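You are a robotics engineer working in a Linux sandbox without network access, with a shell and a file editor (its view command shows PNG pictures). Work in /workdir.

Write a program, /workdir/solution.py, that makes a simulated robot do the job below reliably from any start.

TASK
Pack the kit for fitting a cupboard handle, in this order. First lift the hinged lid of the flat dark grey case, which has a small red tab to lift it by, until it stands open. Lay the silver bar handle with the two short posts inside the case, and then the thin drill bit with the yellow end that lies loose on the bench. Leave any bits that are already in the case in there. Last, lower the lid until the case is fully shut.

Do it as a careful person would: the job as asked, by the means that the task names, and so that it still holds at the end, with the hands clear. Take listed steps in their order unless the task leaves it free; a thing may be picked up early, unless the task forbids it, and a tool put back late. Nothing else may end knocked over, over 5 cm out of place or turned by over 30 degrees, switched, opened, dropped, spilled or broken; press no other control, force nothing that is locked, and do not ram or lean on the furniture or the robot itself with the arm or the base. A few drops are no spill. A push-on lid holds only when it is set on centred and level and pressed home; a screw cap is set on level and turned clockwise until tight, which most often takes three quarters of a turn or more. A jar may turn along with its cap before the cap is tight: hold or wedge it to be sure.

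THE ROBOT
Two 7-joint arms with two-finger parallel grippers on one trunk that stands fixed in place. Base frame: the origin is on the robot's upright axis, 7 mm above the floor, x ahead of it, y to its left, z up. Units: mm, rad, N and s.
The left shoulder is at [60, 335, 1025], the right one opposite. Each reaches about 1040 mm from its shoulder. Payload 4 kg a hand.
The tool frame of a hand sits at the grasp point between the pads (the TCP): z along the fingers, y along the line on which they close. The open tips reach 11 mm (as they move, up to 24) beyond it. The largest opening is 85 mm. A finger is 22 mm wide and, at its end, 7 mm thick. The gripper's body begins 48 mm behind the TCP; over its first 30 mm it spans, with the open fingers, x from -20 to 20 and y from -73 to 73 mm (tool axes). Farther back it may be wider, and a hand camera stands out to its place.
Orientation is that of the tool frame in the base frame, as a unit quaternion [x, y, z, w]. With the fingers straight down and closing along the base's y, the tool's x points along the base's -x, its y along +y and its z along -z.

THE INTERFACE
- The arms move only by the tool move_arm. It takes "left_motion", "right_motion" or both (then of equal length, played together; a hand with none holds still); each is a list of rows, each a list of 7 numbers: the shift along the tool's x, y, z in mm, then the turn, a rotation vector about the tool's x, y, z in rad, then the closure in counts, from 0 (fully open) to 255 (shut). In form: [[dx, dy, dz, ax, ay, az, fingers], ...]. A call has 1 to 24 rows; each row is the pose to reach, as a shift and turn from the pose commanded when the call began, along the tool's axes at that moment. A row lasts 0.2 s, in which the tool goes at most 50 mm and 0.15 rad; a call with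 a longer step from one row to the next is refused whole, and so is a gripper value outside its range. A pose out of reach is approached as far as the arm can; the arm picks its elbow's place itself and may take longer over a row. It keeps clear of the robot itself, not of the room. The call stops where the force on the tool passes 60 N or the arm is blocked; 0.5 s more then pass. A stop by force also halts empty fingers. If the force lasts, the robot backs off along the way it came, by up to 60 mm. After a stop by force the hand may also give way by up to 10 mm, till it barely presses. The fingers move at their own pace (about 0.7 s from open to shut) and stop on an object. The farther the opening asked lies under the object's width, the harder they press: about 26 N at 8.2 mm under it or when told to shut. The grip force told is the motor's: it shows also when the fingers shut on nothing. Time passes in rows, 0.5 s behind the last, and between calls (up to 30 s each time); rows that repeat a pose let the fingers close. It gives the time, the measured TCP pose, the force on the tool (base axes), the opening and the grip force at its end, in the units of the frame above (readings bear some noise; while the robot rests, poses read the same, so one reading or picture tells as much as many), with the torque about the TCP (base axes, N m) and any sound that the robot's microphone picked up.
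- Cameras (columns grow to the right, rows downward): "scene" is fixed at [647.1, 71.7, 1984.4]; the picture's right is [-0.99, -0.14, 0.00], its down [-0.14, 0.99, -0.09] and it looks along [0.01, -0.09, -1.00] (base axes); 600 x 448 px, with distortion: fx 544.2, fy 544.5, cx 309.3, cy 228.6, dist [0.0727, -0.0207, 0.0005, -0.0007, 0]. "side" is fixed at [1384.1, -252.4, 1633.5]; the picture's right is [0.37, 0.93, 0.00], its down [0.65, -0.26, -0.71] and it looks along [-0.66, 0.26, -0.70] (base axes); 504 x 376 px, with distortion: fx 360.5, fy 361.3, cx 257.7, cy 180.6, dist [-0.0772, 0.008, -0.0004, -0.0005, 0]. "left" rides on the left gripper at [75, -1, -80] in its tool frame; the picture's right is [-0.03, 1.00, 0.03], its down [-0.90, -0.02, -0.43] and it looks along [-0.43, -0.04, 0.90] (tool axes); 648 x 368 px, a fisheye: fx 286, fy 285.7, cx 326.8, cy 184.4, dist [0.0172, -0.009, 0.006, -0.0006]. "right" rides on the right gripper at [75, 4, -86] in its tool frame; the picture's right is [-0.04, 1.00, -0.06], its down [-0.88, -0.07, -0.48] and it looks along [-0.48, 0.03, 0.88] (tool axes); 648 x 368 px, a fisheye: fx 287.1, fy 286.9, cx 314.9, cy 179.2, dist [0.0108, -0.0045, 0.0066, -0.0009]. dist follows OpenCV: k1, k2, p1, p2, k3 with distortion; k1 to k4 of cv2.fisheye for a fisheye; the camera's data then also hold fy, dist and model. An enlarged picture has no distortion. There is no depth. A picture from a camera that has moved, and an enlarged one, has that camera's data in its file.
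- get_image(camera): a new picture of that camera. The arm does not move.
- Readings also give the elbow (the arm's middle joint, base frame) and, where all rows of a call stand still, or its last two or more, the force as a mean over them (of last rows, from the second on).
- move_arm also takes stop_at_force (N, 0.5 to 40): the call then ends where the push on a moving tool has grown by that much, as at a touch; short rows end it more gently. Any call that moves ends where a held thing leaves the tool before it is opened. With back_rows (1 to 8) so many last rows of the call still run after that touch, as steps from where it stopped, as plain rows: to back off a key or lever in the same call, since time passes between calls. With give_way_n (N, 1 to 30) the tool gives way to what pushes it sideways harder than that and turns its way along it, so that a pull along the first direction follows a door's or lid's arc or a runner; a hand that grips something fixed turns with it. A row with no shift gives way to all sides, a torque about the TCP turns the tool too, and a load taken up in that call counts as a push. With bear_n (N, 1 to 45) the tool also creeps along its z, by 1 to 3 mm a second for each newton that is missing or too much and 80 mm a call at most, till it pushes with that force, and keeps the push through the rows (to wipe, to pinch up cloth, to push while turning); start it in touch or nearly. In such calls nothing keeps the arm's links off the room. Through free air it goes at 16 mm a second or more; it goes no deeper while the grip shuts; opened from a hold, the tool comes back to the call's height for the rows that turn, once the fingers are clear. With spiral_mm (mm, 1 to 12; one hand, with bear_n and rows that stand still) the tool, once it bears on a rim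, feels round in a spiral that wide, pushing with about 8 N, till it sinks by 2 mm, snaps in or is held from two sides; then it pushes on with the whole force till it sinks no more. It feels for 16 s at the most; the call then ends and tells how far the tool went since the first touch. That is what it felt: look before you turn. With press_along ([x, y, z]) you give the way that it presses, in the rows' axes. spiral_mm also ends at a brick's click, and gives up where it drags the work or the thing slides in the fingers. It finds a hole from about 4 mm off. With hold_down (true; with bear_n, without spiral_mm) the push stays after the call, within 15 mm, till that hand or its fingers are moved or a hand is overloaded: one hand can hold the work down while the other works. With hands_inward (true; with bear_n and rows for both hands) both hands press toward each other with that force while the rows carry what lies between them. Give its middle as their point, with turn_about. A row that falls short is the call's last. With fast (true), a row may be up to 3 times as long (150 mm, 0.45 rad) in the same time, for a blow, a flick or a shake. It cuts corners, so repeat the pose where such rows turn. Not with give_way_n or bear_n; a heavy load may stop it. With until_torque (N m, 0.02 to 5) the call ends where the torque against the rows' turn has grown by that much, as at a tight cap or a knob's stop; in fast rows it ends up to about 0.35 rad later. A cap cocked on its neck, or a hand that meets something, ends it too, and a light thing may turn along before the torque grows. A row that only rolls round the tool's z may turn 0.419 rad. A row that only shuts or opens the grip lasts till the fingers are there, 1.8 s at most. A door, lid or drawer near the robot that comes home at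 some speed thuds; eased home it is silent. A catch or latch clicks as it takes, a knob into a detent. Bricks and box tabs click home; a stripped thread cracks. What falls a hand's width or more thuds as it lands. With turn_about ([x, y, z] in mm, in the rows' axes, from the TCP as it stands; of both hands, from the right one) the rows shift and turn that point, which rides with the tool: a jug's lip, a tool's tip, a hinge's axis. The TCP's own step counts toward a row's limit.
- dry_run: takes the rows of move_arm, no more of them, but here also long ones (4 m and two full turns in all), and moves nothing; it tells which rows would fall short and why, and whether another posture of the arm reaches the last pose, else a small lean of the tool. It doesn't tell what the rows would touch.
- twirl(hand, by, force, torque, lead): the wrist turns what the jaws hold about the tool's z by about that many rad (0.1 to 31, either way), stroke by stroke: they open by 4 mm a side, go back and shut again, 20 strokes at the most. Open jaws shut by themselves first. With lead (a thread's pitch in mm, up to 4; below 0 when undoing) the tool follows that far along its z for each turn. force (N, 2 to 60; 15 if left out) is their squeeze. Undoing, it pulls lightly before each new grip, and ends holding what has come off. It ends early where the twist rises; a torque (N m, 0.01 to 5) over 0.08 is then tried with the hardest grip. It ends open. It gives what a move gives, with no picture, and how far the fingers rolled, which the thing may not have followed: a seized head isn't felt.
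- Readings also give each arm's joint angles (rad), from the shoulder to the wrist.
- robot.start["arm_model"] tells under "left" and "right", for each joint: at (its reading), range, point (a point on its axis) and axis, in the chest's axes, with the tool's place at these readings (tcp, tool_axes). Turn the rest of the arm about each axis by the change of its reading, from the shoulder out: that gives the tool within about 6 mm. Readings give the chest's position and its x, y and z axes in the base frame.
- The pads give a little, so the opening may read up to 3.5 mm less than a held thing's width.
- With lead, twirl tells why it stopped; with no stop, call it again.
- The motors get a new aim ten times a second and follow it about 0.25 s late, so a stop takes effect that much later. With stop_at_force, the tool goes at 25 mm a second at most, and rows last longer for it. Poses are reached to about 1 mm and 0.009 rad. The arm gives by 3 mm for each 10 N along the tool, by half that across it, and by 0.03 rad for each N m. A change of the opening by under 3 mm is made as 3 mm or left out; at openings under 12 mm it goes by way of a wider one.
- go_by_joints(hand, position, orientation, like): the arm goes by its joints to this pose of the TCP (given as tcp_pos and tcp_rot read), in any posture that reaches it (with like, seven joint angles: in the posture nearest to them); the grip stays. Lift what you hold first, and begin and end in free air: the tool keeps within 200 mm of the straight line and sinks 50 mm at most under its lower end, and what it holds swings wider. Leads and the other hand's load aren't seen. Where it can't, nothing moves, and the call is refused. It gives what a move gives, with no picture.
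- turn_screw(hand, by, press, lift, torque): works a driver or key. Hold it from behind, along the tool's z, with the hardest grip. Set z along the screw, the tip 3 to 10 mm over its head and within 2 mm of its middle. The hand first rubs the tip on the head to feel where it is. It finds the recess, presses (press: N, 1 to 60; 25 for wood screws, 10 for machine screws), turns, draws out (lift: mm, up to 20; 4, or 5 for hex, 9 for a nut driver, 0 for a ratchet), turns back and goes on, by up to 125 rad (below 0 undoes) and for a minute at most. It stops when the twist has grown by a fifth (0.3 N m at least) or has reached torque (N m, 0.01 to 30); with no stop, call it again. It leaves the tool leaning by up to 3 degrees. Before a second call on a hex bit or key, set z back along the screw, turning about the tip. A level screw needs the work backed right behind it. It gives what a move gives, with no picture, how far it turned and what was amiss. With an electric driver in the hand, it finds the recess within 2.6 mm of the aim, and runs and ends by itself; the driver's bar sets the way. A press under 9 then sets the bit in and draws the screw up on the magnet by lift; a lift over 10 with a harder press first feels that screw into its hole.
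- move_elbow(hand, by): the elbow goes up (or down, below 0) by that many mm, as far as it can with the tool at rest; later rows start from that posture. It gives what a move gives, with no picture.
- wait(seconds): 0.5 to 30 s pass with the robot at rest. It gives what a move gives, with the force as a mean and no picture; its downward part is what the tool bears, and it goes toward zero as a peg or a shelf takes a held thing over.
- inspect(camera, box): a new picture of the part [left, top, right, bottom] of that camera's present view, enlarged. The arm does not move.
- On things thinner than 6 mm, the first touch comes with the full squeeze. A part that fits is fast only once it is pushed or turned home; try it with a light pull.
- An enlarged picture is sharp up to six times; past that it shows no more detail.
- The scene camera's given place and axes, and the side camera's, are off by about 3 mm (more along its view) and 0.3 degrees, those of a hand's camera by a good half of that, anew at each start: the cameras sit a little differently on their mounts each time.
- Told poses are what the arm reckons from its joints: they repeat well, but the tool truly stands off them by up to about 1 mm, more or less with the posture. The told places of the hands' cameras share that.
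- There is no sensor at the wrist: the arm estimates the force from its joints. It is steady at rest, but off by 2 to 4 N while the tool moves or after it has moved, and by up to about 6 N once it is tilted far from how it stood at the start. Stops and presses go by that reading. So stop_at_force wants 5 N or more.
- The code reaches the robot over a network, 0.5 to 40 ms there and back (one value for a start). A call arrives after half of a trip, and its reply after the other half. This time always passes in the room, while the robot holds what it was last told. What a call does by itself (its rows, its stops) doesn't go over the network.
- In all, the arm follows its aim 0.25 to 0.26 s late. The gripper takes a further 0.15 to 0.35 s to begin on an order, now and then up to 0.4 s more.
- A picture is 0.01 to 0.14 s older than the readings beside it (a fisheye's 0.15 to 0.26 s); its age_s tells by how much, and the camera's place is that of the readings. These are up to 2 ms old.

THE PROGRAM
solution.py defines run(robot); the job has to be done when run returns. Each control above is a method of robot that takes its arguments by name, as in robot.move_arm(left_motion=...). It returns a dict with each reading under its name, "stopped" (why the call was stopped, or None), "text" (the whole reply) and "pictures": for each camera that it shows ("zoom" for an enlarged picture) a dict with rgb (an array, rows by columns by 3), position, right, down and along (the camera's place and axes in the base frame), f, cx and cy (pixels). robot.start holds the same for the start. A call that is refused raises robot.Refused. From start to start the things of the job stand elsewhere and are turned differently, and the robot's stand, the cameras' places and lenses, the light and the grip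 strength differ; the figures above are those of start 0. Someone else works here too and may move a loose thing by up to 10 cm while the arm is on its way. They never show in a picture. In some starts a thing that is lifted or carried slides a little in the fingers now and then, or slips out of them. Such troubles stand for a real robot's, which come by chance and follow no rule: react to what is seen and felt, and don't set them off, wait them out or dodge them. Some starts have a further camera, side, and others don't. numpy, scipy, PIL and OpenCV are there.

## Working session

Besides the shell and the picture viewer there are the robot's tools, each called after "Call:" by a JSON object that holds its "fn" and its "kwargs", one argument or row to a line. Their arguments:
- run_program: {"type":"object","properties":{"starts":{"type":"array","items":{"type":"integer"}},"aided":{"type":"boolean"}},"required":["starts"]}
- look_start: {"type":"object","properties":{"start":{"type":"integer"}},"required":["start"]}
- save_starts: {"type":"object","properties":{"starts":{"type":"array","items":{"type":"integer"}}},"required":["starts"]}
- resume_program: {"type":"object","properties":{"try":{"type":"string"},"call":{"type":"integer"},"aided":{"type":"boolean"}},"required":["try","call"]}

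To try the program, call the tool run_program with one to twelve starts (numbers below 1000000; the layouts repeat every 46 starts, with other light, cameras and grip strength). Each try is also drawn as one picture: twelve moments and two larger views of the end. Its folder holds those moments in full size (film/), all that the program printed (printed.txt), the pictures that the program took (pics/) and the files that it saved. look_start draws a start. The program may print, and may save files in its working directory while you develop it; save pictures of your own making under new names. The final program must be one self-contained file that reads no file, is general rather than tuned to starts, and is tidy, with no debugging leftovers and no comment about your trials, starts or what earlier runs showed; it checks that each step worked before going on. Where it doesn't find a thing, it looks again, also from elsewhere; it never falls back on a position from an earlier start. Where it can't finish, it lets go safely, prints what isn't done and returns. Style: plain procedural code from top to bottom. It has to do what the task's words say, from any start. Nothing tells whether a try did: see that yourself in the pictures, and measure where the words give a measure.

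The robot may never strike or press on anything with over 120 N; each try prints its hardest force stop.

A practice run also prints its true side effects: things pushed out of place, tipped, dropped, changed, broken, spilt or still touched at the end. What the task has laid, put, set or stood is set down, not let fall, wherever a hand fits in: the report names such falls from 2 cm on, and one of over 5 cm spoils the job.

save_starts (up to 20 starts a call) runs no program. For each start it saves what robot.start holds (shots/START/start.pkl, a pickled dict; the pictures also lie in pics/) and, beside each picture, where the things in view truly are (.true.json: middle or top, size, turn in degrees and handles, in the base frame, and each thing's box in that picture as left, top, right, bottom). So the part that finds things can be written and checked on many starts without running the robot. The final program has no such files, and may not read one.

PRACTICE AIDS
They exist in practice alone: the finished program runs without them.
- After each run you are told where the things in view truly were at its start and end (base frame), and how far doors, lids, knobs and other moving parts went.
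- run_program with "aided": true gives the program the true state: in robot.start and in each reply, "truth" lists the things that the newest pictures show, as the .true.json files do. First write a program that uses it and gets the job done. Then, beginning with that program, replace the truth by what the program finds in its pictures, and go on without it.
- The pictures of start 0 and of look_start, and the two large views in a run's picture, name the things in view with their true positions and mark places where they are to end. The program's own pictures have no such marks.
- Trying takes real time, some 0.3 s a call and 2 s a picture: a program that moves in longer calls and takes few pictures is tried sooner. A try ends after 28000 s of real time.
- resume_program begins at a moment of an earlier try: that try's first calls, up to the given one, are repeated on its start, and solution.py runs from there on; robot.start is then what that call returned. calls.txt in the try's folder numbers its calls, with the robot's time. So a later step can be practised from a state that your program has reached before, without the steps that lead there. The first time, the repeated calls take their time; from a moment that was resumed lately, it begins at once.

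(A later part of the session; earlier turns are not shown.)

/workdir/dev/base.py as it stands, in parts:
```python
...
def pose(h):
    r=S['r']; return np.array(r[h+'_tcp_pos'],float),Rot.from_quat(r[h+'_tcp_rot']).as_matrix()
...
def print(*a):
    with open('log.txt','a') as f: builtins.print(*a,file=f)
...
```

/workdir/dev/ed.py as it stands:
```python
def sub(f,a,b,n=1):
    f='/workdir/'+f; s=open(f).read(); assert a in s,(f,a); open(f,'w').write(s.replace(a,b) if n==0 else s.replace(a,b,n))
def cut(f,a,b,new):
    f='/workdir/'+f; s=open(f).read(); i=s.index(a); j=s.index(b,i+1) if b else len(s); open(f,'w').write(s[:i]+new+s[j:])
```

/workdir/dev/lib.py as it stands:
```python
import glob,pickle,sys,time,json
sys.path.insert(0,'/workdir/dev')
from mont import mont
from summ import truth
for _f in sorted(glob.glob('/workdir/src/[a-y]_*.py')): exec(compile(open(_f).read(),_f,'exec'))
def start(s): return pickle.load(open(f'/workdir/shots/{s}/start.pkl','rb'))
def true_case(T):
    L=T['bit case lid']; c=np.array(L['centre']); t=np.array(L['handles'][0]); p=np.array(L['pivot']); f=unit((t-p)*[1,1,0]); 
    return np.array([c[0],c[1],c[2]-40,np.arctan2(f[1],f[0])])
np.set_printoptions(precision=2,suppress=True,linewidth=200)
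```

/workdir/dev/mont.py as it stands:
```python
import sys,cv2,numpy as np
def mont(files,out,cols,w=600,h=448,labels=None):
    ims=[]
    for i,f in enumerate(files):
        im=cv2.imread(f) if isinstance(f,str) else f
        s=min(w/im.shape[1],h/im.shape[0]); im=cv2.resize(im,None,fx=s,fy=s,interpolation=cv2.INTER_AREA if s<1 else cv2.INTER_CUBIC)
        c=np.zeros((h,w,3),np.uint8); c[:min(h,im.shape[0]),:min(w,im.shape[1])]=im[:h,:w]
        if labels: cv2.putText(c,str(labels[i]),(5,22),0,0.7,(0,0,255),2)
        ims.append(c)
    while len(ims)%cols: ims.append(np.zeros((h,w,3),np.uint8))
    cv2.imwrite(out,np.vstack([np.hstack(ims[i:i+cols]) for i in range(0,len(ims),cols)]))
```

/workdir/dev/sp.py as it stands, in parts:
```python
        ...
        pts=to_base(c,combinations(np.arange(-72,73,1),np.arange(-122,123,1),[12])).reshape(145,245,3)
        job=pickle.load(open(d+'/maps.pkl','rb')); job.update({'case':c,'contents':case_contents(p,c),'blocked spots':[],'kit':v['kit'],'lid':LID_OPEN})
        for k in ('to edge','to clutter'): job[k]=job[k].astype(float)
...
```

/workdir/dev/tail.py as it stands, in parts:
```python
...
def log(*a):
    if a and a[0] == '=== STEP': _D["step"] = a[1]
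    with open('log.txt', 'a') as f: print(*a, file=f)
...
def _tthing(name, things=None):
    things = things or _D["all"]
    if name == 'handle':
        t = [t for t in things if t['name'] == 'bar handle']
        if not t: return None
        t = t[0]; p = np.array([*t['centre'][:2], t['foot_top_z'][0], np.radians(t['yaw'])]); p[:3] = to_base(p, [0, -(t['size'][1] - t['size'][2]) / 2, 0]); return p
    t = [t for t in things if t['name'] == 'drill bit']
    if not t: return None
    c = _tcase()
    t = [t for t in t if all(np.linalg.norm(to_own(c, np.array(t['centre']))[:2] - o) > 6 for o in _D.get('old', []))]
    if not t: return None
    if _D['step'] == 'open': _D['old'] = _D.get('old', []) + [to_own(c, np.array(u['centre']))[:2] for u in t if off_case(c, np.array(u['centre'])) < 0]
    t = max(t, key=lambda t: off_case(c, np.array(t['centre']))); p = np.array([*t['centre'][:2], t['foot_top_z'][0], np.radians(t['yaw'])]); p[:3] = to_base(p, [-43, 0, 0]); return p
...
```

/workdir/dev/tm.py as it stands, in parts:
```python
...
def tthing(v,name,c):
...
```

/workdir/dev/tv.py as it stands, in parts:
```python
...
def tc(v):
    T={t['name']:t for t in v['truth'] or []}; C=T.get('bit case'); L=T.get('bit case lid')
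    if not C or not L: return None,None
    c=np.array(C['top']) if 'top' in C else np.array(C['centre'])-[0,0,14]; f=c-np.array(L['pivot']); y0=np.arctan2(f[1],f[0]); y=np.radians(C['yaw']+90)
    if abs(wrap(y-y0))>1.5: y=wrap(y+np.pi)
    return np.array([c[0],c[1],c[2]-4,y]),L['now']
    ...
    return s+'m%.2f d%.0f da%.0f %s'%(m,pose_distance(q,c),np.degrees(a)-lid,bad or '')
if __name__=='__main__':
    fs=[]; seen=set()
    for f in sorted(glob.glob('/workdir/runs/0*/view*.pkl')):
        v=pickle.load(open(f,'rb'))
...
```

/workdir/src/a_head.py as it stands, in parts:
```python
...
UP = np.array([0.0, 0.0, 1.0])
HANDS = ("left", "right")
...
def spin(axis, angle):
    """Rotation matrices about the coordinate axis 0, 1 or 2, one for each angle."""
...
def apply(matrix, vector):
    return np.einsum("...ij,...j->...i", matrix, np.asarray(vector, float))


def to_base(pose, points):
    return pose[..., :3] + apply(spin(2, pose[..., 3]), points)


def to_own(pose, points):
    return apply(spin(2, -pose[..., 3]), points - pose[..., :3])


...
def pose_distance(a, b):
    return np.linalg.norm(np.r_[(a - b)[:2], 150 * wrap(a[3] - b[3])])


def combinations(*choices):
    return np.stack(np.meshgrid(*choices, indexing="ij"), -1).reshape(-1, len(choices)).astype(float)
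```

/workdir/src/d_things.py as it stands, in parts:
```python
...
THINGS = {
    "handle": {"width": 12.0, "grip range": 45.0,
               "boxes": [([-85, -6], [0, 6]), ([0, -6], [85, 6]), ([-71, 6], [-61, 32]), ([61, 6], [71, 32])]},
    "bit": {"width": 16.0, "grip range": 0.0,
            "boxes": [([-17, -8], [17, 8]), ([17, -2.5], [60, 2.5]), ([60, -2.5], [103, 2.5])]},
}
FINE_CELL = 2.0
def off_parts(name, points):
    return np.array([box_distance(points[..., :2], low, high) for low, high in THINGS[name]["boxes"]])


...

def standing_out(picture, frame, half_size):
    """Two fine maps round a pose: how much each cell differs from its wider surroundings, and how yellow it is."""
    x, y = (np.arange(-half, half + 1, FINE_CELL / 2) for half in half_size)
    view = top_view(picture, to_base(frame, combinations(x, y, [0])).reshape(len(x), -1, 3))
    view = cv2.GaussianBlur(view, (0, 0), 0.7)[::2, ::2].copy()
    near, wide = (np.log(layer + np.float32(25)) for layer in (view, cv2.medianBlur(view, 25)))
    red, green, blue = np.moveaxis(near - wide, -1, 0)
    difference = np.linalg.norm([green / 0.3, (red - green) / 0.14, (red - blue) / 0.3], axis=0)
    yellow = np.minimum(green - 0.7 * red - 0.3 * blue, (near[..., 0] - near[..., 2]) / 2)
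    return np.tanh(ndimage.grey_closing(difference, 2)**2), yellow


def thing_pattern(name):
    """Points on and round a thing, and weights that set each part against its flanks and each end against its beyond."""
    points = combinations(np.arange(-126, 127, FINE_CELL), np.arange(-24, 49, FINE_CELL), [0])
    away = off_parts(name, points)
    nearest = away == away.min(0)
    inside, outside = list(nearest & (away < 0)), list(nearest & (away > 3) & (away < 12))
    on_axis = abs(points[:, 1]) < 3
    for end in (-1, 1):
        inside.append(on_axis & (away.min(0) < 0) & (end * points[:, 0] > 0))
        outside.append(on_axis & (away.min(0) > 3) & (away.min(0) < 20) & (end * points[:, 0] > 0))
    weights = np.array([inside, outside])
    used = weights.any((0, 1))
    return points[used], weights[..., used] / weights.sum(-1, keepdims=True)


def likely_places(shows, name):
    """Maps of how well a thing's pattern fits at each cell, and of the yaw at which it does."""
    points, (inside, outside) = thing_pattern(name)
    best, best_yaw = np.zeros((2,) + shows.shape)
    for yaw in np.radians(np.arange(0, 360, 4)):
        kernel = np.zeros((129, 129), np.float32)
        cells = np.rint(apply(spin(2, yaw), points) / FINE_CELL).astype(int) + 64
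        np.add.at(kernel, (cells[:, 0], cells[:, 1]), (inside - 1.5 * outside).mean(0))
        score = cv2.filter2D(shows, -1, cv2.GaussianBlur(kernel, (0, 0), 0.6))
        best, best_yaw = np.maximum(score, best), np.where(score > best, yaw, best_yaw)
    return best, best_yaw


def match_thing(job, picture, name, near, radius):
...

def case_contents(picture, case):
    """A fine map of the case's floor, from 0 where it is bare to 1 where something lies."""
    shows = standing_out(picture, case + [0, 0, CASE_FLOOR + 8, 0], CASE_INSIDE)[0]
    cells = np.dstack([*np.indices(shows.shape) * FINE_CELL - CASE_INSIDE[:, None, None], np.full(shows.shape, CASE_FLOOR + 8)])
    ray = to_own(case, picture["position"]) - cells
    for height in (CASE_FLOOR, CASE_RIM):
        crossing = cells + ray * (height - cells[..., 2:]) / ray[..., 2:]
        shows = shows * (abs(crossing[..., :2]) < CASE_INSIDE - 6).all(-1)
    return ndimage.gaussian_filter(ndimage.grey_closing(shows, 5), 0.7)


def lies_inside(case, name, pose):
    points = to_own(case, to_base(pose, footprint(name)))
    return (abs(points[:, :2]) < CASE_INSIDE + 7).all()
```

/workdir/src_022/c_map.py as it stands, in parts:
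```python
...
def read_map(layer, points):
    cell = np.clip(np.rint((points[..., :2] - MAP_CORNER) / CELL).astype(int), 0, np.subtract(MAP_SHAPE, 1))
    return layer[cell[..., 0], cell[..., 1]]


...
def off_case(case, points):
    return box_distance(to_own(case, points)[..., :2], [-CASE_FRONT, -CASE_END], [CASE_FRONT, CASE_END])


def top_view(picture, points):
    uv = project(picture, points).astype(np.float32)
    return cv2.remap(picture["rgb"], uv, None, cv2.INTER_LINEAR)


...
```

View /workdir/dev/m0.png

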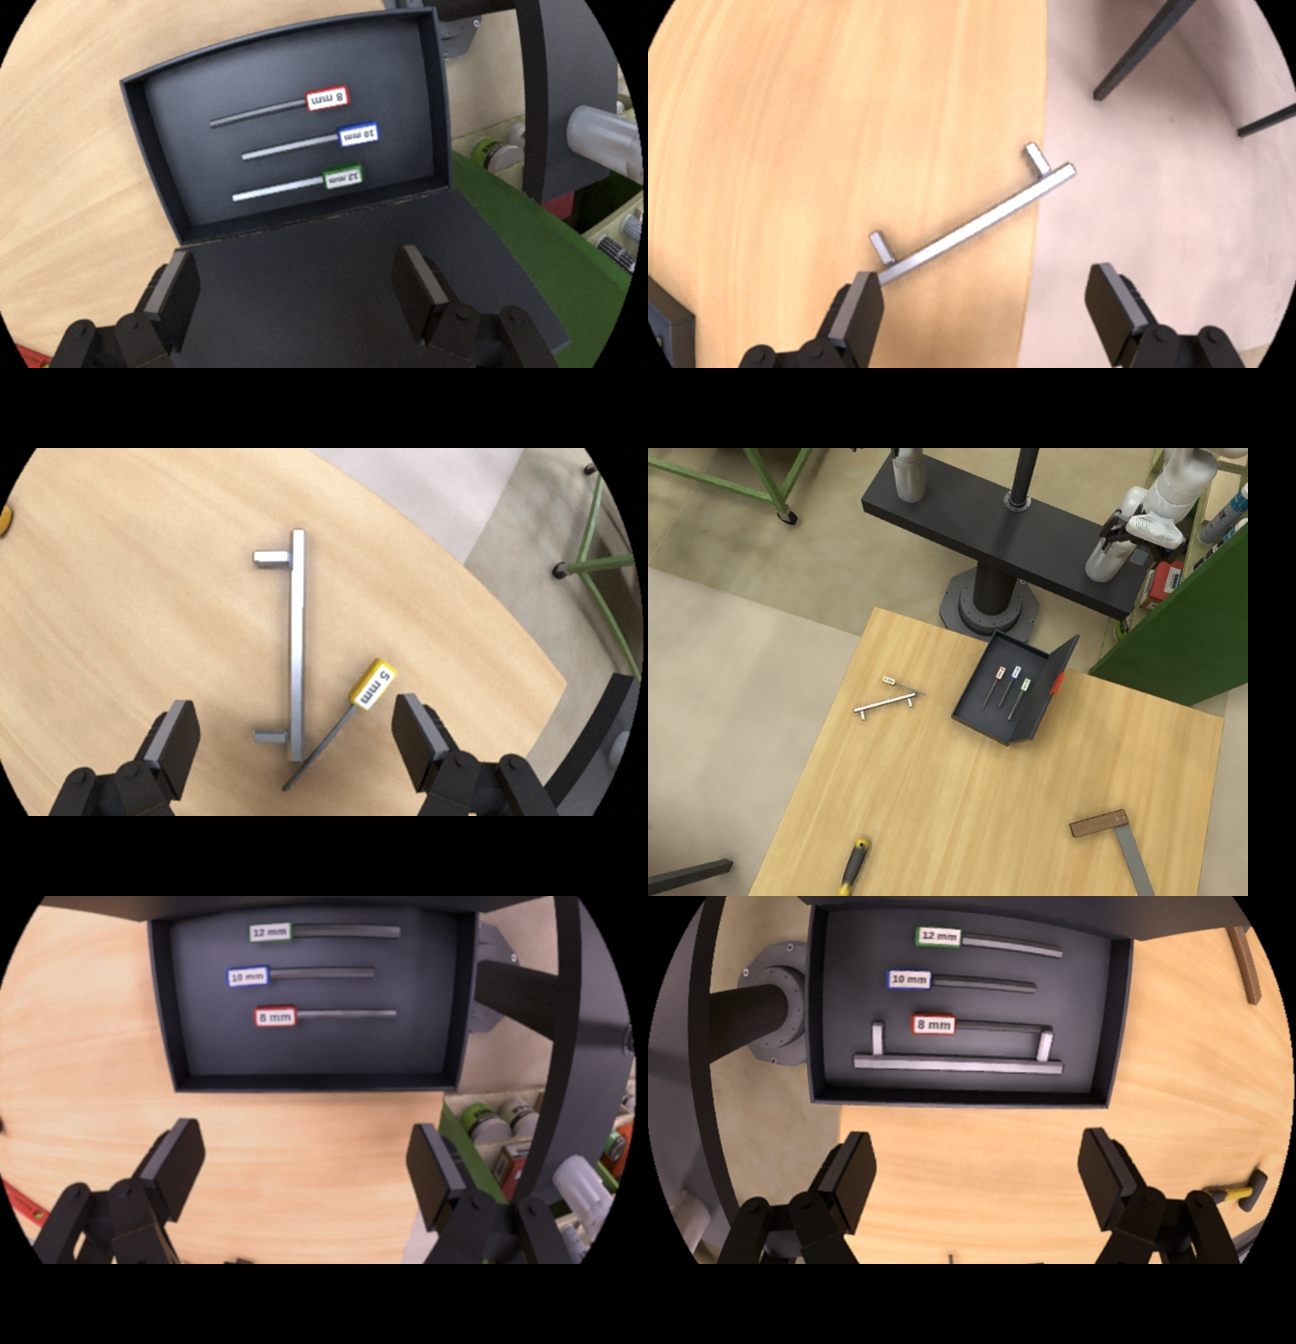

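```bash
cd /workdir; for s in 28 37 42; do grep -E "^see|^plan|^slide|PIC 1 " runs/034_start$s/log.txt | sed 's/array//g; s/(\[0., 0., 0.\])//g; s/  */ /g' | cut -c1-220 | head -9; echo; done; cat dev/t.py
```

```text
 PIC 1 scene T case [770. 305. 855. 78.] lid -0.0 H [ 867. -111.7 855. -46. ] B [691.3 -59.5 855. 81. ]
see handle [(0.89, ([ 871.4, -110.9, 854. , 314. ]), )]
see bit [(0.58, ([1163.9, 96. , 854. , 184.8]), ), (0.41, ([1173.5, 76.2, 854. , 190.8]), )]
see bit [(0.62, ([1071.4, 87.1, 854. , 5.6]), ), (0.42, ([1078.2, 60.2, 854. , 8.1]), )]
plan_work_place [] {'cost': 21.98, 'hand': 'left', 'pinch': [0.17, -0.14, -0.98], 'way': ([578.5, 207.6, 855.3, -90.2])} 8.7s
slide_case [] -> True case [579.6 207.5 855.3 -90.1] real 176
plan_transfer ['handle'] None 0.5s
plan_draw ['handle'] {'cost': 1.77, 'hand': 'right', 'tools': [0.48, 0.13, -0.87], 'goal': ([750.2, -40.9, 855.3, 314. ])} 0.5s
see handle [(0.63, ([ 865.7, -109.2, 855.3, 313.5]), ), (0.34, ([816.5, -65. , 855.3, 144.3]), )]

 PIC 1 scene T case [598. -22. 848. 117.] lid -0.0 H [ 650. -313.7 848. -40. ] B [ 519.6 -323.7 848. 76. ]
see handle [(0.84, ([ 654.6, -317.8, 847.2, 320.9]), ), (0.09, ([ 656.4, -343. , 847.2, 346.3]), )]
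see bit [(0.64, ([582.9, 69.3, 847.2, 209.5]), )]
plan_work_place [] {'cost': 6.82, 'hand': 'right', 'pinch': [0.17, 0.0, -0.98], 'way': ([ 596.9, -142.5, 848.1, 81.4])} 2.1s
slide_case [] -> True case [ 596.3 -142.6 848.1 81.3] real 138
plan_transfer ['handle'] None 2.0s
plan_draw ['handle'] None 0.2s

 PIC 1 scene T case [821. 2. 849. -39.] lid -0.0 H [ 768.8 -235.9 849. 7. ] B [ 616.5 -269.3 849. 100. ]
see handle [(0.93, ([ 769.1, -235.4, 846.8, 6.4]), )]
see bit [(0.61, ([1145.2, -99.2, 846.8, 173.8]), ), (0.12, ([1112.8, -97. , 846.8, 329.5]), )]
plan_work_place [] {'cost': 15.06, 'hand': 'left', 'pinch': [0.64, 0.14, -0.76], 'way': ([579.8, 122.3, 848.7, 272.7])} 10.8s
slide_case [] -> True case [580.2 120.7 848.7 -87.3] real 156
plan_transfer ['handle'] {'cost': 4.01, 'hand': 'right', 'grasp': [0.17, 0.0, -0.98], 'way': ([571.6, 77.8, 900.7, 5.5])} 0.5s
see handle [(0.8, ([ 770.2, -234.3, 848.7, 6. ]), ), (0.38, ([ 692. , -181.4, 848.7, 106.4]), )]
plan_transfer ['bit'] None 0.2s
plan_draw ['bit'] None 0.2s

from pj import *
import multiprocessing as mp
v=pickle.load(open('/workdir/runs/018_start17/view11.pkl','rb')); C0=case_contents(v['picture'],fit_case([v['picture']],v['case'],LID_OPEN,(10,5,1.5)))
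def one(s):
    job,d=mkjob(s); out=[s,job['case'][:2].astype(int).tolist(),int(np.degrees(job['case'][3]))]
    job['kit']['handle'][:3]=to_base(job['kit']['handle'],[0,-13,0]); job['kit']['bit'][:3]=to_base(job['kit']['bit'],[-43,0,0])
    job.update({'catch force':22,'lid':0.0,'blocked spots':[],'contents':C0}); p=plan_work_place(job)
    if not p:
        q=plan_draw(job,'case')
        if q: job['case']=q['goal']; out.append('DRAW'); p=plan_work_place(job)
    if not p: return out+['None']
    c=p['way'][-1] if 'way' in p else job['case']; l=plan_lid(job,c)
    out.append('| %s %d,%d,%d c%.1f %s %.0fN'%('mv' if 'way' in p else '--',c[0],c[1],np.degrees(wrap(c[3])),p['cost'],l['hand'][0],spare_lift(l['hand'],tool_at(c,l['pinch']))))
    job['case']=c; job['lid']=LID_OPEN
    for name in ('handle','bit'):
        out.append('|')
        for k in range(3):
            t=plan_transfer(job,name)
            if t: break
            q=plan_draw(job,name)
            if not q: break
            out.append('draw%d'%np.linalg.norm((q['goal']-job['kit'][name])[:2])); job['kit'][name]=q['goal']
        if not t: out.append('NONE'); break
        out.append('%s %d,%d,%d c%.1f%s'%(t['hand'][0],*t['spot'][:2],np.degrees(t['spot'][3])+.1,t['cost'],' HIGH' if t['way'][3,2]>c[2]+100 else ''))
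        cells=np.dstack([*np.indices(C0.shape)*FINE_CELL-CASE_INSIDE[:,None,None],0*C0])
        job['contents']=np.maximum(C0,ndimage.gaussian_filter(1.0*(off_parts(name,to_own(t['spot'],cells)).min(0)<1),0.7)); del job['kit'][name]
    return out
with mp.Pool(2) as P:
    for o in P.imap(one,list(map(int,sys.argv[1:])) or range(46)): print(*o)
```

```bash
cd /workdir/dev; grep -h -B1 "^see bit" ../runs/034_start{28,37,42}/log.txt | grep PIC | cut -c1-20; python3 - <<'E'
import pickle
for s in (28,37,42):
    for n in range(1,10):
        v=pickle.load(open(f'/workdir/runs/034_start{s}/view{n:02d}.pkl','rb')); print(s,n,v['camera'],v['picture']['rgb'].shape,end='; ')
E
cat > vw.py <<'E'
import sys,pickle,cv2,numpy as np
from PIL import Image
ims=[]
for a in sys.argv[1:]:
    if not a.isdigit(): d='/workdir/runs/'+a.split('/')[-1]; continue
    i=pickle.load(open(f'{d}/view{int(a):02d}.pkl','rb'))['picture']['rgb']; k=min(1,400/i.shape[0]); ims.append(cv2.resize(i,None,fx=k,fy=k,interpolation=cv2.INTER_AREA))
H=max(i.shape[0] for i in ims); W=max(i.shape[1] for i in ims); n=max(1,1400//W)
ims=[np.pad(i,((0,H-i.shape[0]),(0,W-i.shape[1]),(0,0))) for i in ims]
while len(ims)%n: ims.append(0*ims[0])
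Image.fromarray(np.vstack([np.hstack(ims[i:i+n]) for i in range(0,len(ims),n)])).save('/workdir/dev/m0.png')
E
```

```text
  PIC 7 scene T case
  PIC 8 scene T case
  PIC 7 scene T case
  PIC 7 scene T case
28 1 scene (448, 600, 3); 28 2 scene (448, 600, 3); 28 3 side (376, 504, 3); 28 4 scene (448, 600, 3); 28 5 zoom (447, 600, 3); 28 6 scene (448, 600, 3); 28 7 zoom (447, 600, 3); 28 8 zoom (447, 600, 3); 28 9 left (368, 648, 3); 37 1 scene (448, 600, 3); 37 2 scene (448, 600, 3); 37 3 side (376, 504, 3); 37 4 scene (448, 600, 3); 37 5 zoom (447, 600, 3); 37 6 scene (448, 600, 3); 37 7 zoom (447, 600, 3); 37 8 right (368, 648, 3); 37 9 right (368, 648, 3); 42 1 scene (448, 600, 3); 42 2 scene (448, 600, 3); 42 3 side (376, 504, 3); 42 4 scene (448, 600, 3); 42 5 zoom (447, 600, 3); 42 6 scene (448, 600, 3); 42 7 zoom (447, 600, 3); 42 8 left (368, 648, 3); 42 9 left (368, 648, 3); 
```

```bash
cd /workdir/dev; python3 vw.py 034_start28 6 8 034_start37 6 7 034_start42 6 7
```

```text
(no output)
```

View /workdir/dev/m0.png

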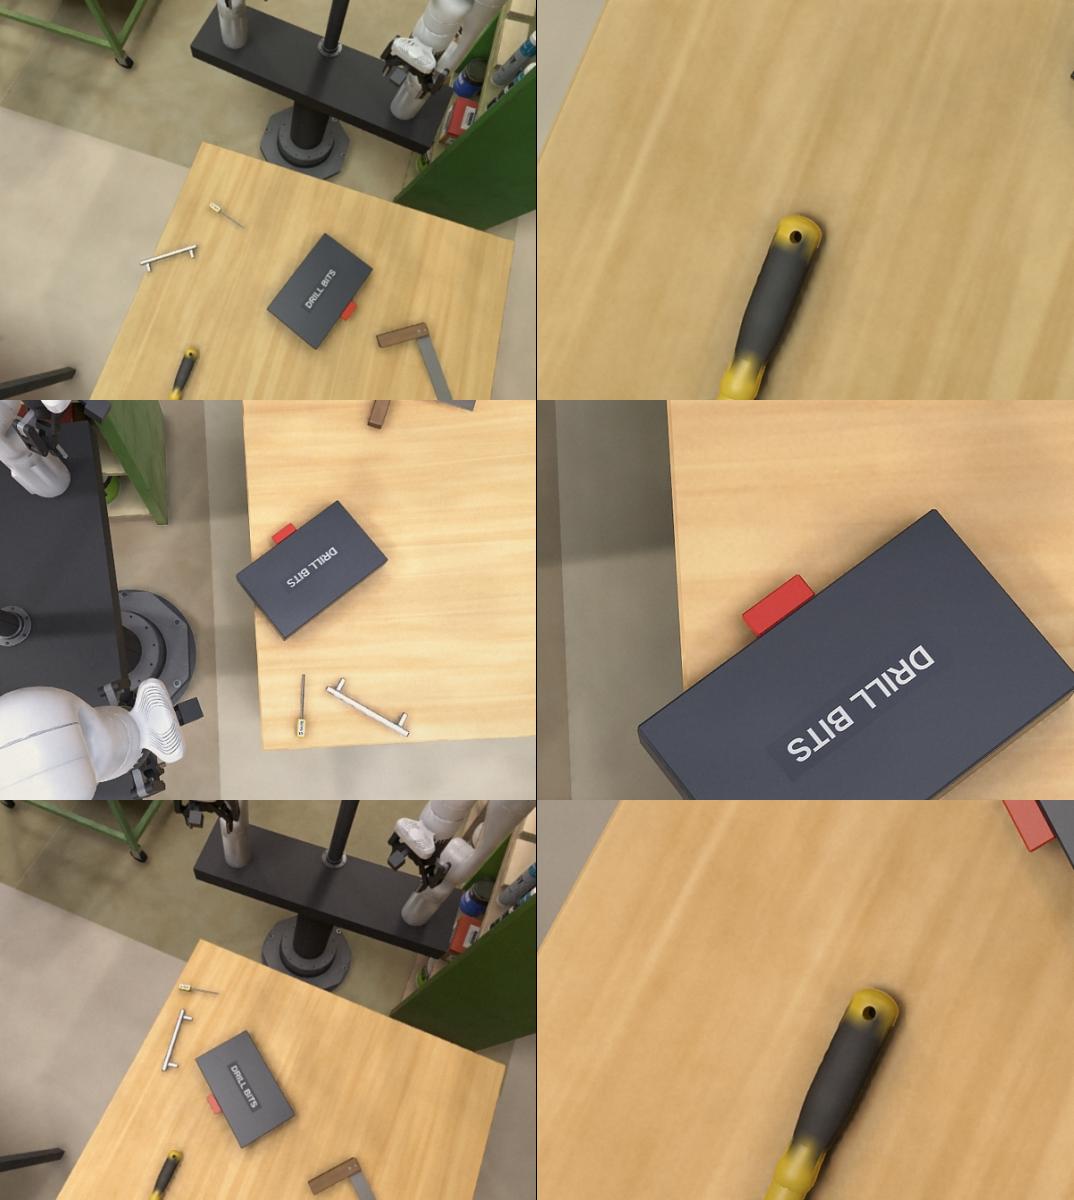

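```bash
cd /workdir/dev; cat > tso.py <<'E'
from tm import *
from PIL import Image
def so2(picture, frame, half_size):
    x, y = (np.arange(-half, half + 1, FINE_CELL / 2) for half in half_size)
    view = top_view(picture, to_base(frame, combinations(x, y, [0])).reshape(len(x), -1, 3))
    view = cv2.GaussianBlur(view, (0, 0), 0.7)[::2, ::2].copy()
    near, wide = (np.log(layer + np.float32(25)) for layer in (view, cv2.medianBlur(view, 25)))
    M=np.array([[0,1/.14,1/.3],[1/.3,-1/.14,0],[0,0,-1/.3]]); n,w=near@M,wide@M
    lo,hi=ndimage.minimum_filter(w,(7,7,1)),ndimage.maximum_filter(w,(7,7,1))
    d=np.linalg.norm(n-np.clip(n,lo,hi),axis=-1)
    return view,np.tanh(ndimage.grey_closing(d, 2)**2)
ims=[]
for r,n,at in [('034_start28',14,(700,-40)),('034_start28',8,(1100,90)),('034_start37',7,(560,50)),('034_start42',7,(1100,-99)),('023_start11',32,None),('018_start14',16,None),('023_start24',13,None),('023_start5',15,None)]:
    v=pickle.load(open(f'/workdir/runs/{r}/view{n:02d}.pkl','rb')); c,lid=tc(v); c=v['case']
    t=np.r_[at,c[2]] if at else tthing(v,'handle',c)[:3]; f=np.r_[t+6*UP,0]
    a=standing_out(v['picture'],f,(160,160))[0]; view,b=so2(v['picture'],f,(160,160))
    ims.append(np.hstack([view]+[np.dstack([(255*m).astype(np.uint8)]*3) for m in (a,b)]))
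Image.fromarray(cv2.resize(np.vstack([np.hstack(ims[i:i+2]) for i in range(0,len(ims),2)]),None,fx=1.4,fy=1.4)).save('m0.png')
E
python3 tso.py
```

```text
(no output)
```

View /workdir/dev/m0.png

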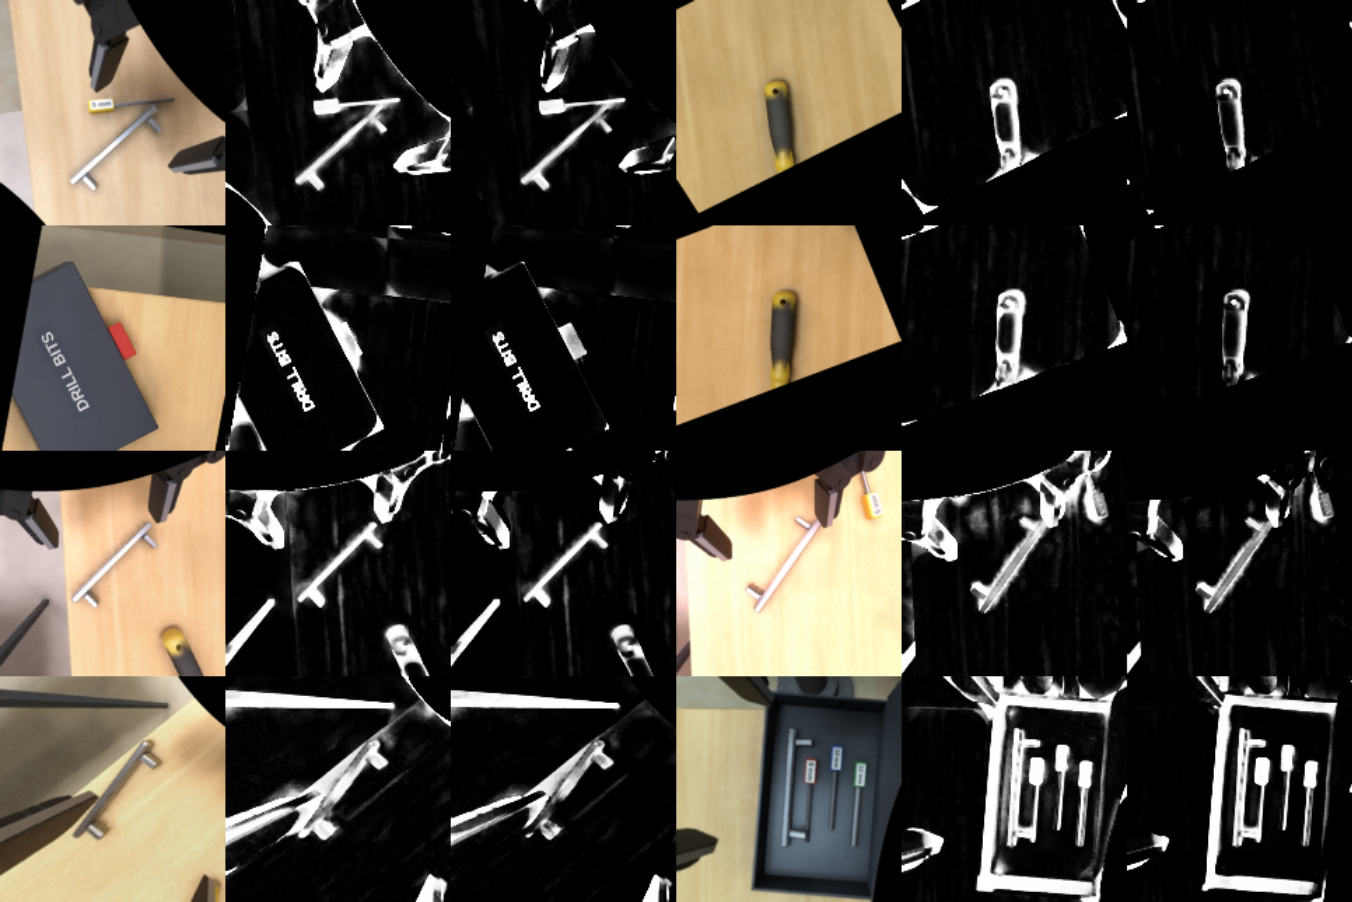

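```bash
cd /workdir/dev; cp ../src/d_things.py d_things_old.py; python3 - <<'E'
from ed import *
cut('src/d_things.py','def standing_out','def case_contents','''def standing_out(picture, frame, half_size):
    """Fine maps round a pose: how much each cell differs from its wider surroundings, how yellow and how light it is."""
    x, y = (np.arange(-half, half + 1, FINE_CELL / 2) for half in half_size)
    view = top_view(picture, to_base(frame, combinations(x, y, [0])).reshape(len(x), -1, 3))
    view = cv2.GaussianBlur(view, (0, 0), 0.7)[::2, ::2].copy()
    near, wide = (np.log(layer + np.float32(25)) for layer in (view, cv2.medianBlur(view, 25)))
    red, green, blue = np.moveaxis(near - wide, -1, 0)
    difference = np.linalg.norm([green / 0.3, (red - green) / 0.14, (red - blue) / 0.3], axis=0)
    yellow = np.minimum(green - 0.7 * red - 0.3 * blue, (near[..., 0] - near[..., 2]) / 2)
    return np.tanh(ndimage.grey_closing(difference, 2)**2), yellow, near[..., 0]


def thing_pattern(name):
    """Points on and round a thing, with weights for each part and each end: on it, beside it, one flank less the other."""
    points = combinations(np.arange(-126, 127, FINE_CELL), np.arange(-24, 49, FINE_CELL), [0])
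    away = off_parts(name, points)
    weights = []
    for (low, high), off in zip(THINGS[name]["boxes"], away):
        across = np.subtract(high, low).argmin()
        flanks = (off == away.min(0)) & (off > 3) & (off < 12)
        side = np.sign(points[:, across] - (low[across] + high[across]) / 2)
        weights.append([off < 0, flanks, flanks & (side > 0), flanks & (side < 0)])
    for end in (-1, 1):
        on_axis = (abs(points[:, 1]) < 3) & (end * points[:, 0] > 0)
        beyond = on_axis & (away.min(0) > 3) & (away.min(0) < 20)
        weights.append([on_axis & (away.min(0) < 0), beyond, beyond, beyond])
    used = np.any(weights, (0, 1))
    inside, outside, left, right = (np.array(weights)[..., used] / np.sum(weights, -1, keepdims=True)).swapaxes(0, 1)
    return points[used], inside, outside, left - right


def likely_places(shows, name):
    """Maps of how well a thing's pattern fits at each cell, and of the yaw at which it does."""
    points, inside, outside, _ = thing_pattern(name)
    best, best_yaw = np.zeros((2,) + shows.shape)
    for yaw in np.radians(np.arange(0, 360, 4)):
        kernel = np.zeros((145, 145), np.float32)
        for size in (0.93, 1, 1.07):
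            cells = np.rint(apply(spin(2, yaw), points * size) / FINE_CELL).astype(int) + 72
            np.add.at(kernel, (cells[:, 0], cells[:, 1]), (inside - 1.5 * outside).mean(0))
        score = cv2.filter2D(shows, -1, cv2.GaussianBlur(kernel, (0, 0), 0.6))
        best, best_yaw = np.maximum(score, best), np.where(score > best, yaw, best_yaw)
    return best, best_yaw


def fit_thing(layers, name, pose):
    """Slide and stretch a thing's pattern over the fine maps to where it fits best; gives the match and the pose."""
    points, inside, outside, sides = thing_pattern(name)
    random = np.random.default_rng(0)
    guess = np.r_[pose, 1]
    for spread in (4, 3, 2, 1, 0.5, 0):
        changes = random.normal(size=(150, 5)) * spread * [1.5, 0.5, 0, 0.008, 0.015]
        tries = guess + np.column_stack([apply(spin(2, pose[3]), changes[:, :3]), changes[:, 3:]])
        tries[:, 4] = tries[:, 4].clip(0.88, 1.15)
        spots = np.moveaxis(to_base(tries[:, None], points * tries[:, None, 4:])[..., :2], -1, 0) / FINE_CELL
        contrast = ndimage.map_coordinates(layers[0], spots, order=1) @ (inside - outside).T
        guess = tries[np.argsort(-contrast.sum(1))[:4]].mean(0)
    yellow, light = (ndimage.map_coordinates(layer, spots[:, 0], order=1) for layer in layers[1:])
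    contrast = contrast[0] - np.maximum(abs(sides @ light) - 0.25, 0)
    match = (contrast.mean() + contrast.min()) / 2
    if name == "bit":
        match -= 3 * max(0.1 - np.percentile(yellow[off_parts(name, points)[0] < 6], 95), 0)
    return match, guess[:4]


def match_thing(job, picture, name, near, radius):
    """The likeliest poses of a thing within this radius of a point and at its height, each with its match."""
    half = FINE_CELL * (radius // FINE_CELL) + 130
    corner = np.r_[near[:3] - [half, half, 0], 0]
    layers = standing_out(picture, np.r_[near[:3] + THINGS[name]["width"] / 2 * UP, 0], (half, half))
    score, yaws = likely_places(layers[0], name)
    peaks = score == ndimage.maximum_filter(score, 9)
    poses = np.column_stack([np.argwhere(peaks) * FINE_CELL, 0 * yaws[peaks], yaws[peaks]])[np.argsort(-score[peaks])]
    wanted = (np.linalg.norm(poses[:, :2] - half, axis=1) < radius) & (read_map(job["to edge"], poses + corner) > 0)
    found = [fit_thing(layers, name, pose) for pose in poses[wanted][:4 + radius // 60]]
    return [(match, pose + corner) for match, pose in sorted(found, key=lambda entry: -entry[0])]


''')
E
cat > tm.py <<'E'
from lib import *
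import multiprocessing as mp, os
from tv import tc
if os.environ.get('OLD'): exec(open('/workdir/dev/d_things_old.py').read())
def tthing(v,name,c):
    T=v['truth'] or []
    if name=='handle':
        t=[t for t in T if t['name']=='bar handle']
        if not t: return None
        t=t[0]; p=np.array([*t['centre'][:2],t['foot_top_z'][0],np.radians(t['yaw'])]); p[:3]=to_base(p,[0,-(t['size'][1]-t['size'][2])/2,0]); return p
    t=[t for t in T if t['name']=='drill bit']
    if c is None: return None
    t=[t for t in t if off_case(c,np.array(t['centre']))>0 or to_own(c,np.array(t['centre']))[1]>40]
    if not t: return None
    t=t[0]; p=np.array([*t['centre'][:2],t['foot_top_z'][0],np.radians(t['yaw'])]); p[:3]=to_base(p,[-43,0,0]); return p
def one(d):
    cv2.setNumThreads(1); out=[]; done=set()
    job={'to edge':pickle.load(open(d+'/maps.pkl','rb'))['to edge']}
    for f in sorted(glob.glob(d+'/view*.pkl'))[1:26]:
        v=pickle.load(open(f,'rb')); c,lid=tc(v); p=v['picture']; cam=v['camera']
        if c is None: c=v['case']
        if v['step'] not in ('survey','handle','bit') or cam in done: continue
        if cam in('scene','side'): done.add(cam)
        for name in THINGS:
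            if v['step'] not in ('survey',name): continue
            t=tthing(v,name,c)
            a=np.array(p['along']); mid=p['position']+a*(c[2]-p['position'][2])/a[2]
            if cam=='zoom':
                H,W=p['rgb'].shape[:2]; a=a+np.array(p['right'])*(W/2-p['cx'])/p['f']+np.array(p['down'])*(H/2-p['cy'])/p['f']; mid=p['position']+a*(c[2]-p['position'][2])/a[2]
            near,rad=(c,700) if cam in('scene','side') else (mid,60) if cam=='zoom' else (np.r_[v['kit'][name][:2],c[2]] if np.linalg.norm((v['kit'][name][:3]-p['position'])[:2])<180 else mid,150)
            want=t is not None and np.linalg.norm((t[:2]-near[:2]))<rad-10 and off_case(c,t[:3])>0
            R=[(m,q,999 if t is None else pose_distance(q,t)) for m,q in match_thing(job,p,name,near,rad) if not lies_inside(c,name,q)]
            out.append((f.split('runs/')[1][:-4].replace('/view',' '),'hand' if cam in HANDS else cam,name,want,R))
    return out
if __name__=='__main__':
    ds={d.split('start')[-1]:d for a in sys.argv[2:] for d in sorted(glob.glob('/workdir/runs/%s*'%a)) if os.path.exists(d+'/maps.pkl')}
    with mp.Pool(2) as P: R=sum(P.map(one,ds.values(),1),[])
    pickle.dump(R,open(sys.argv[1],'wb')); print(len(ds),len(R))
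E
cat > tm2.py <<'E'
import pickle,sys,numpy as np
np.set_printoptions(precision=2,suppress=True,linewidth=200)
R=pickle.load(open(sys.argv[1],'rb')); sh=lambda r:r[0].replace('start','')
for name in ('handle','bit'):
  for cam in ('scene','side','zoom','hand'):
    S=[r for r in R if r[2]==name and r[1]==cam]
    T=sorted((max([m for m,q,d in r[4] if d<20],default=-1),sh(r)) for r in S if r[3])
    F=sorted(((max([m for m,q,d in r[4] if d>40],default=-1),sh(r)) for r in S),reverse=True)
    rank=[next((i for i,e in enumerate(r[4]) if e[2]<25),9) for r in S if r[3]]
    err=[r[4][0][2] for r in S if r[3] and r[4] and r[4][0][2]<20]
    print(name,cam,len(T),'ranks',np.bincount(rank),'err',np.percentile(err,[50,95]),'q',np.percentile([t[0] for t in T],[10,25,50]))
    print('   low',' '.join('%.2f(%s)'%t for t in T[:6])); print('   false',' '.join('%.2f(%s)'%t for t in F[:6]))
E
time OMP_NUM_THREADS=1 python3 tm.py new.pkl 018 022 023 024 025 034; python3 tm2.py new.pkl
```

```text
Still running in the background as job /tmp/bash_jobs.1000/7a4aa7a6bf16 (pid 9125).
```

```bash
cat /tmp/bash_jobs.1000/7a4aa7a6bf16/std*
```

```text
real	9m51.485s
user	18m34.325s
sys	0m39.187s
45 619
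handle scene 45 ranks [45] err [ 5.64 11.49] q [0.73 0.79 0.84]
   low 0.59(022_38 02) 0.68(025_14 02) 0.73(022_6 02) 0.73(025_23 02) 0.73(023_7 02) 0.74(025_13 02)
   false 0.63(025_15 02) 0.56(022_38 02) 0.51(024_11 02) 0.50(034_41 02) 0.50(024_16 02) 0.49(023_4 02)
handle side 45 ranks [45] err [4.44 7.54] q [0.57 0.67 0.73]
   low 0.42(025_23 03) 0.49(034_28 03) 0.51(024_5 03) 0.54(025_15 03) 0.55(024_16 03) 0.61(034_37 03)
   false 0.66(022_0 03) 0.64(025_18 03) 0.64(034_31 03) 0.63(023_10 03) 0.62(034_35 03) 0.62(022_38 03)
handle zoom 55 ranks [55] err [ 5.84 11.93] q [0.76 0.85 0.88]
   low 0.53(034_28 17) 0.55(034_28 25) 0.59(034_28 21) 0.67(022_38 05) 0.73(023_7 05) 0.74(025_23 05)
   false 0.43(034_31 07) 0.42(022_27 19) 0.40(025_24 26) 0.39(025_24 24) 0.37(025_25 07) 0.37(023_1 05)
handle hand 91 ranks [87  0  0  0  0  0  0  0  0  4] err [2.88 5.71] q [0.4  0.62 0.74]
   low -1.00(025_14 14) -1.00(025_14 17) -1.00(034_28 15) -1.00(034_28 19) 0.26(034_28 23) 0.32(022_17 14)
   false 0.52(023_7 13) 0.51(022_27 17) 0.50(025_15 16) 0.48(023_12 17) 0.47(034_35 13) 0.47(022_9 15)
bit scene 45 ranks [42  1  2] err [ 5.7 13.5] q [0.45 0.55 0.63]
   low 0.38(034_28 02) 0.40(025_14 02) 0.43(034_42 02) 0.43(023_7 02) 0.44(034_31 02) 0.47(022_27 02)
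   false 0.55(022_27 02) 0.53(034_33 02) 0.50(025_22 02) 0.49(022_6 02) 0.48(034_28 02) 0.47(025_26 02)
bit side 45 ranks [42  1  1  0  0  0  0  0  0  1] err [ 7.37 12.13] q [0.46 0.52 0.61]
   low -1.00(025_15 03) 0.33(034_32 03) 0.45(023_7 03) 0.45(034_34 03) 0.45(023_3 03) 0.46(034_28 03)
   false 0.68(023_4 03) 0.64(025_14 03) 0.61(025_13 03) 0.59(025_18 03) 0.57(025_26 03) 0.55(024_5 03)
bit zoom 43 ranks [43] err [ 5.9  10.98] q [0.82 0.84 0.88]
   low 0.74(023_4 07) 0.76(025_18 07) 0.77(025_22 07) 0.80(025_25 07) 0.82(022_85 07) 0.82(022_17 07)
   false 0.57(034_28 07) 0.52(034_28 08) 0.36(025_15 05) 0.36(022_85 05) 0.32(023_10 05) 0.32(034_28 05)
bit hand 41 ranks [41] err [2.68 4.88] q [0.66 0.76 0.82]
   low 0.56(022_30 17) 0.60(022_0 17) 0.64(034_41 14) 0.64(023_3 16) 0.66(024_11 21) 0.68(023_1 14)
   false 0.46(034_29 14) 0.45(034_32 20) 0.43(022_43 19) 0.42(023_1 15) 0.42(022_6 16) 0.41(022_27 23)
```

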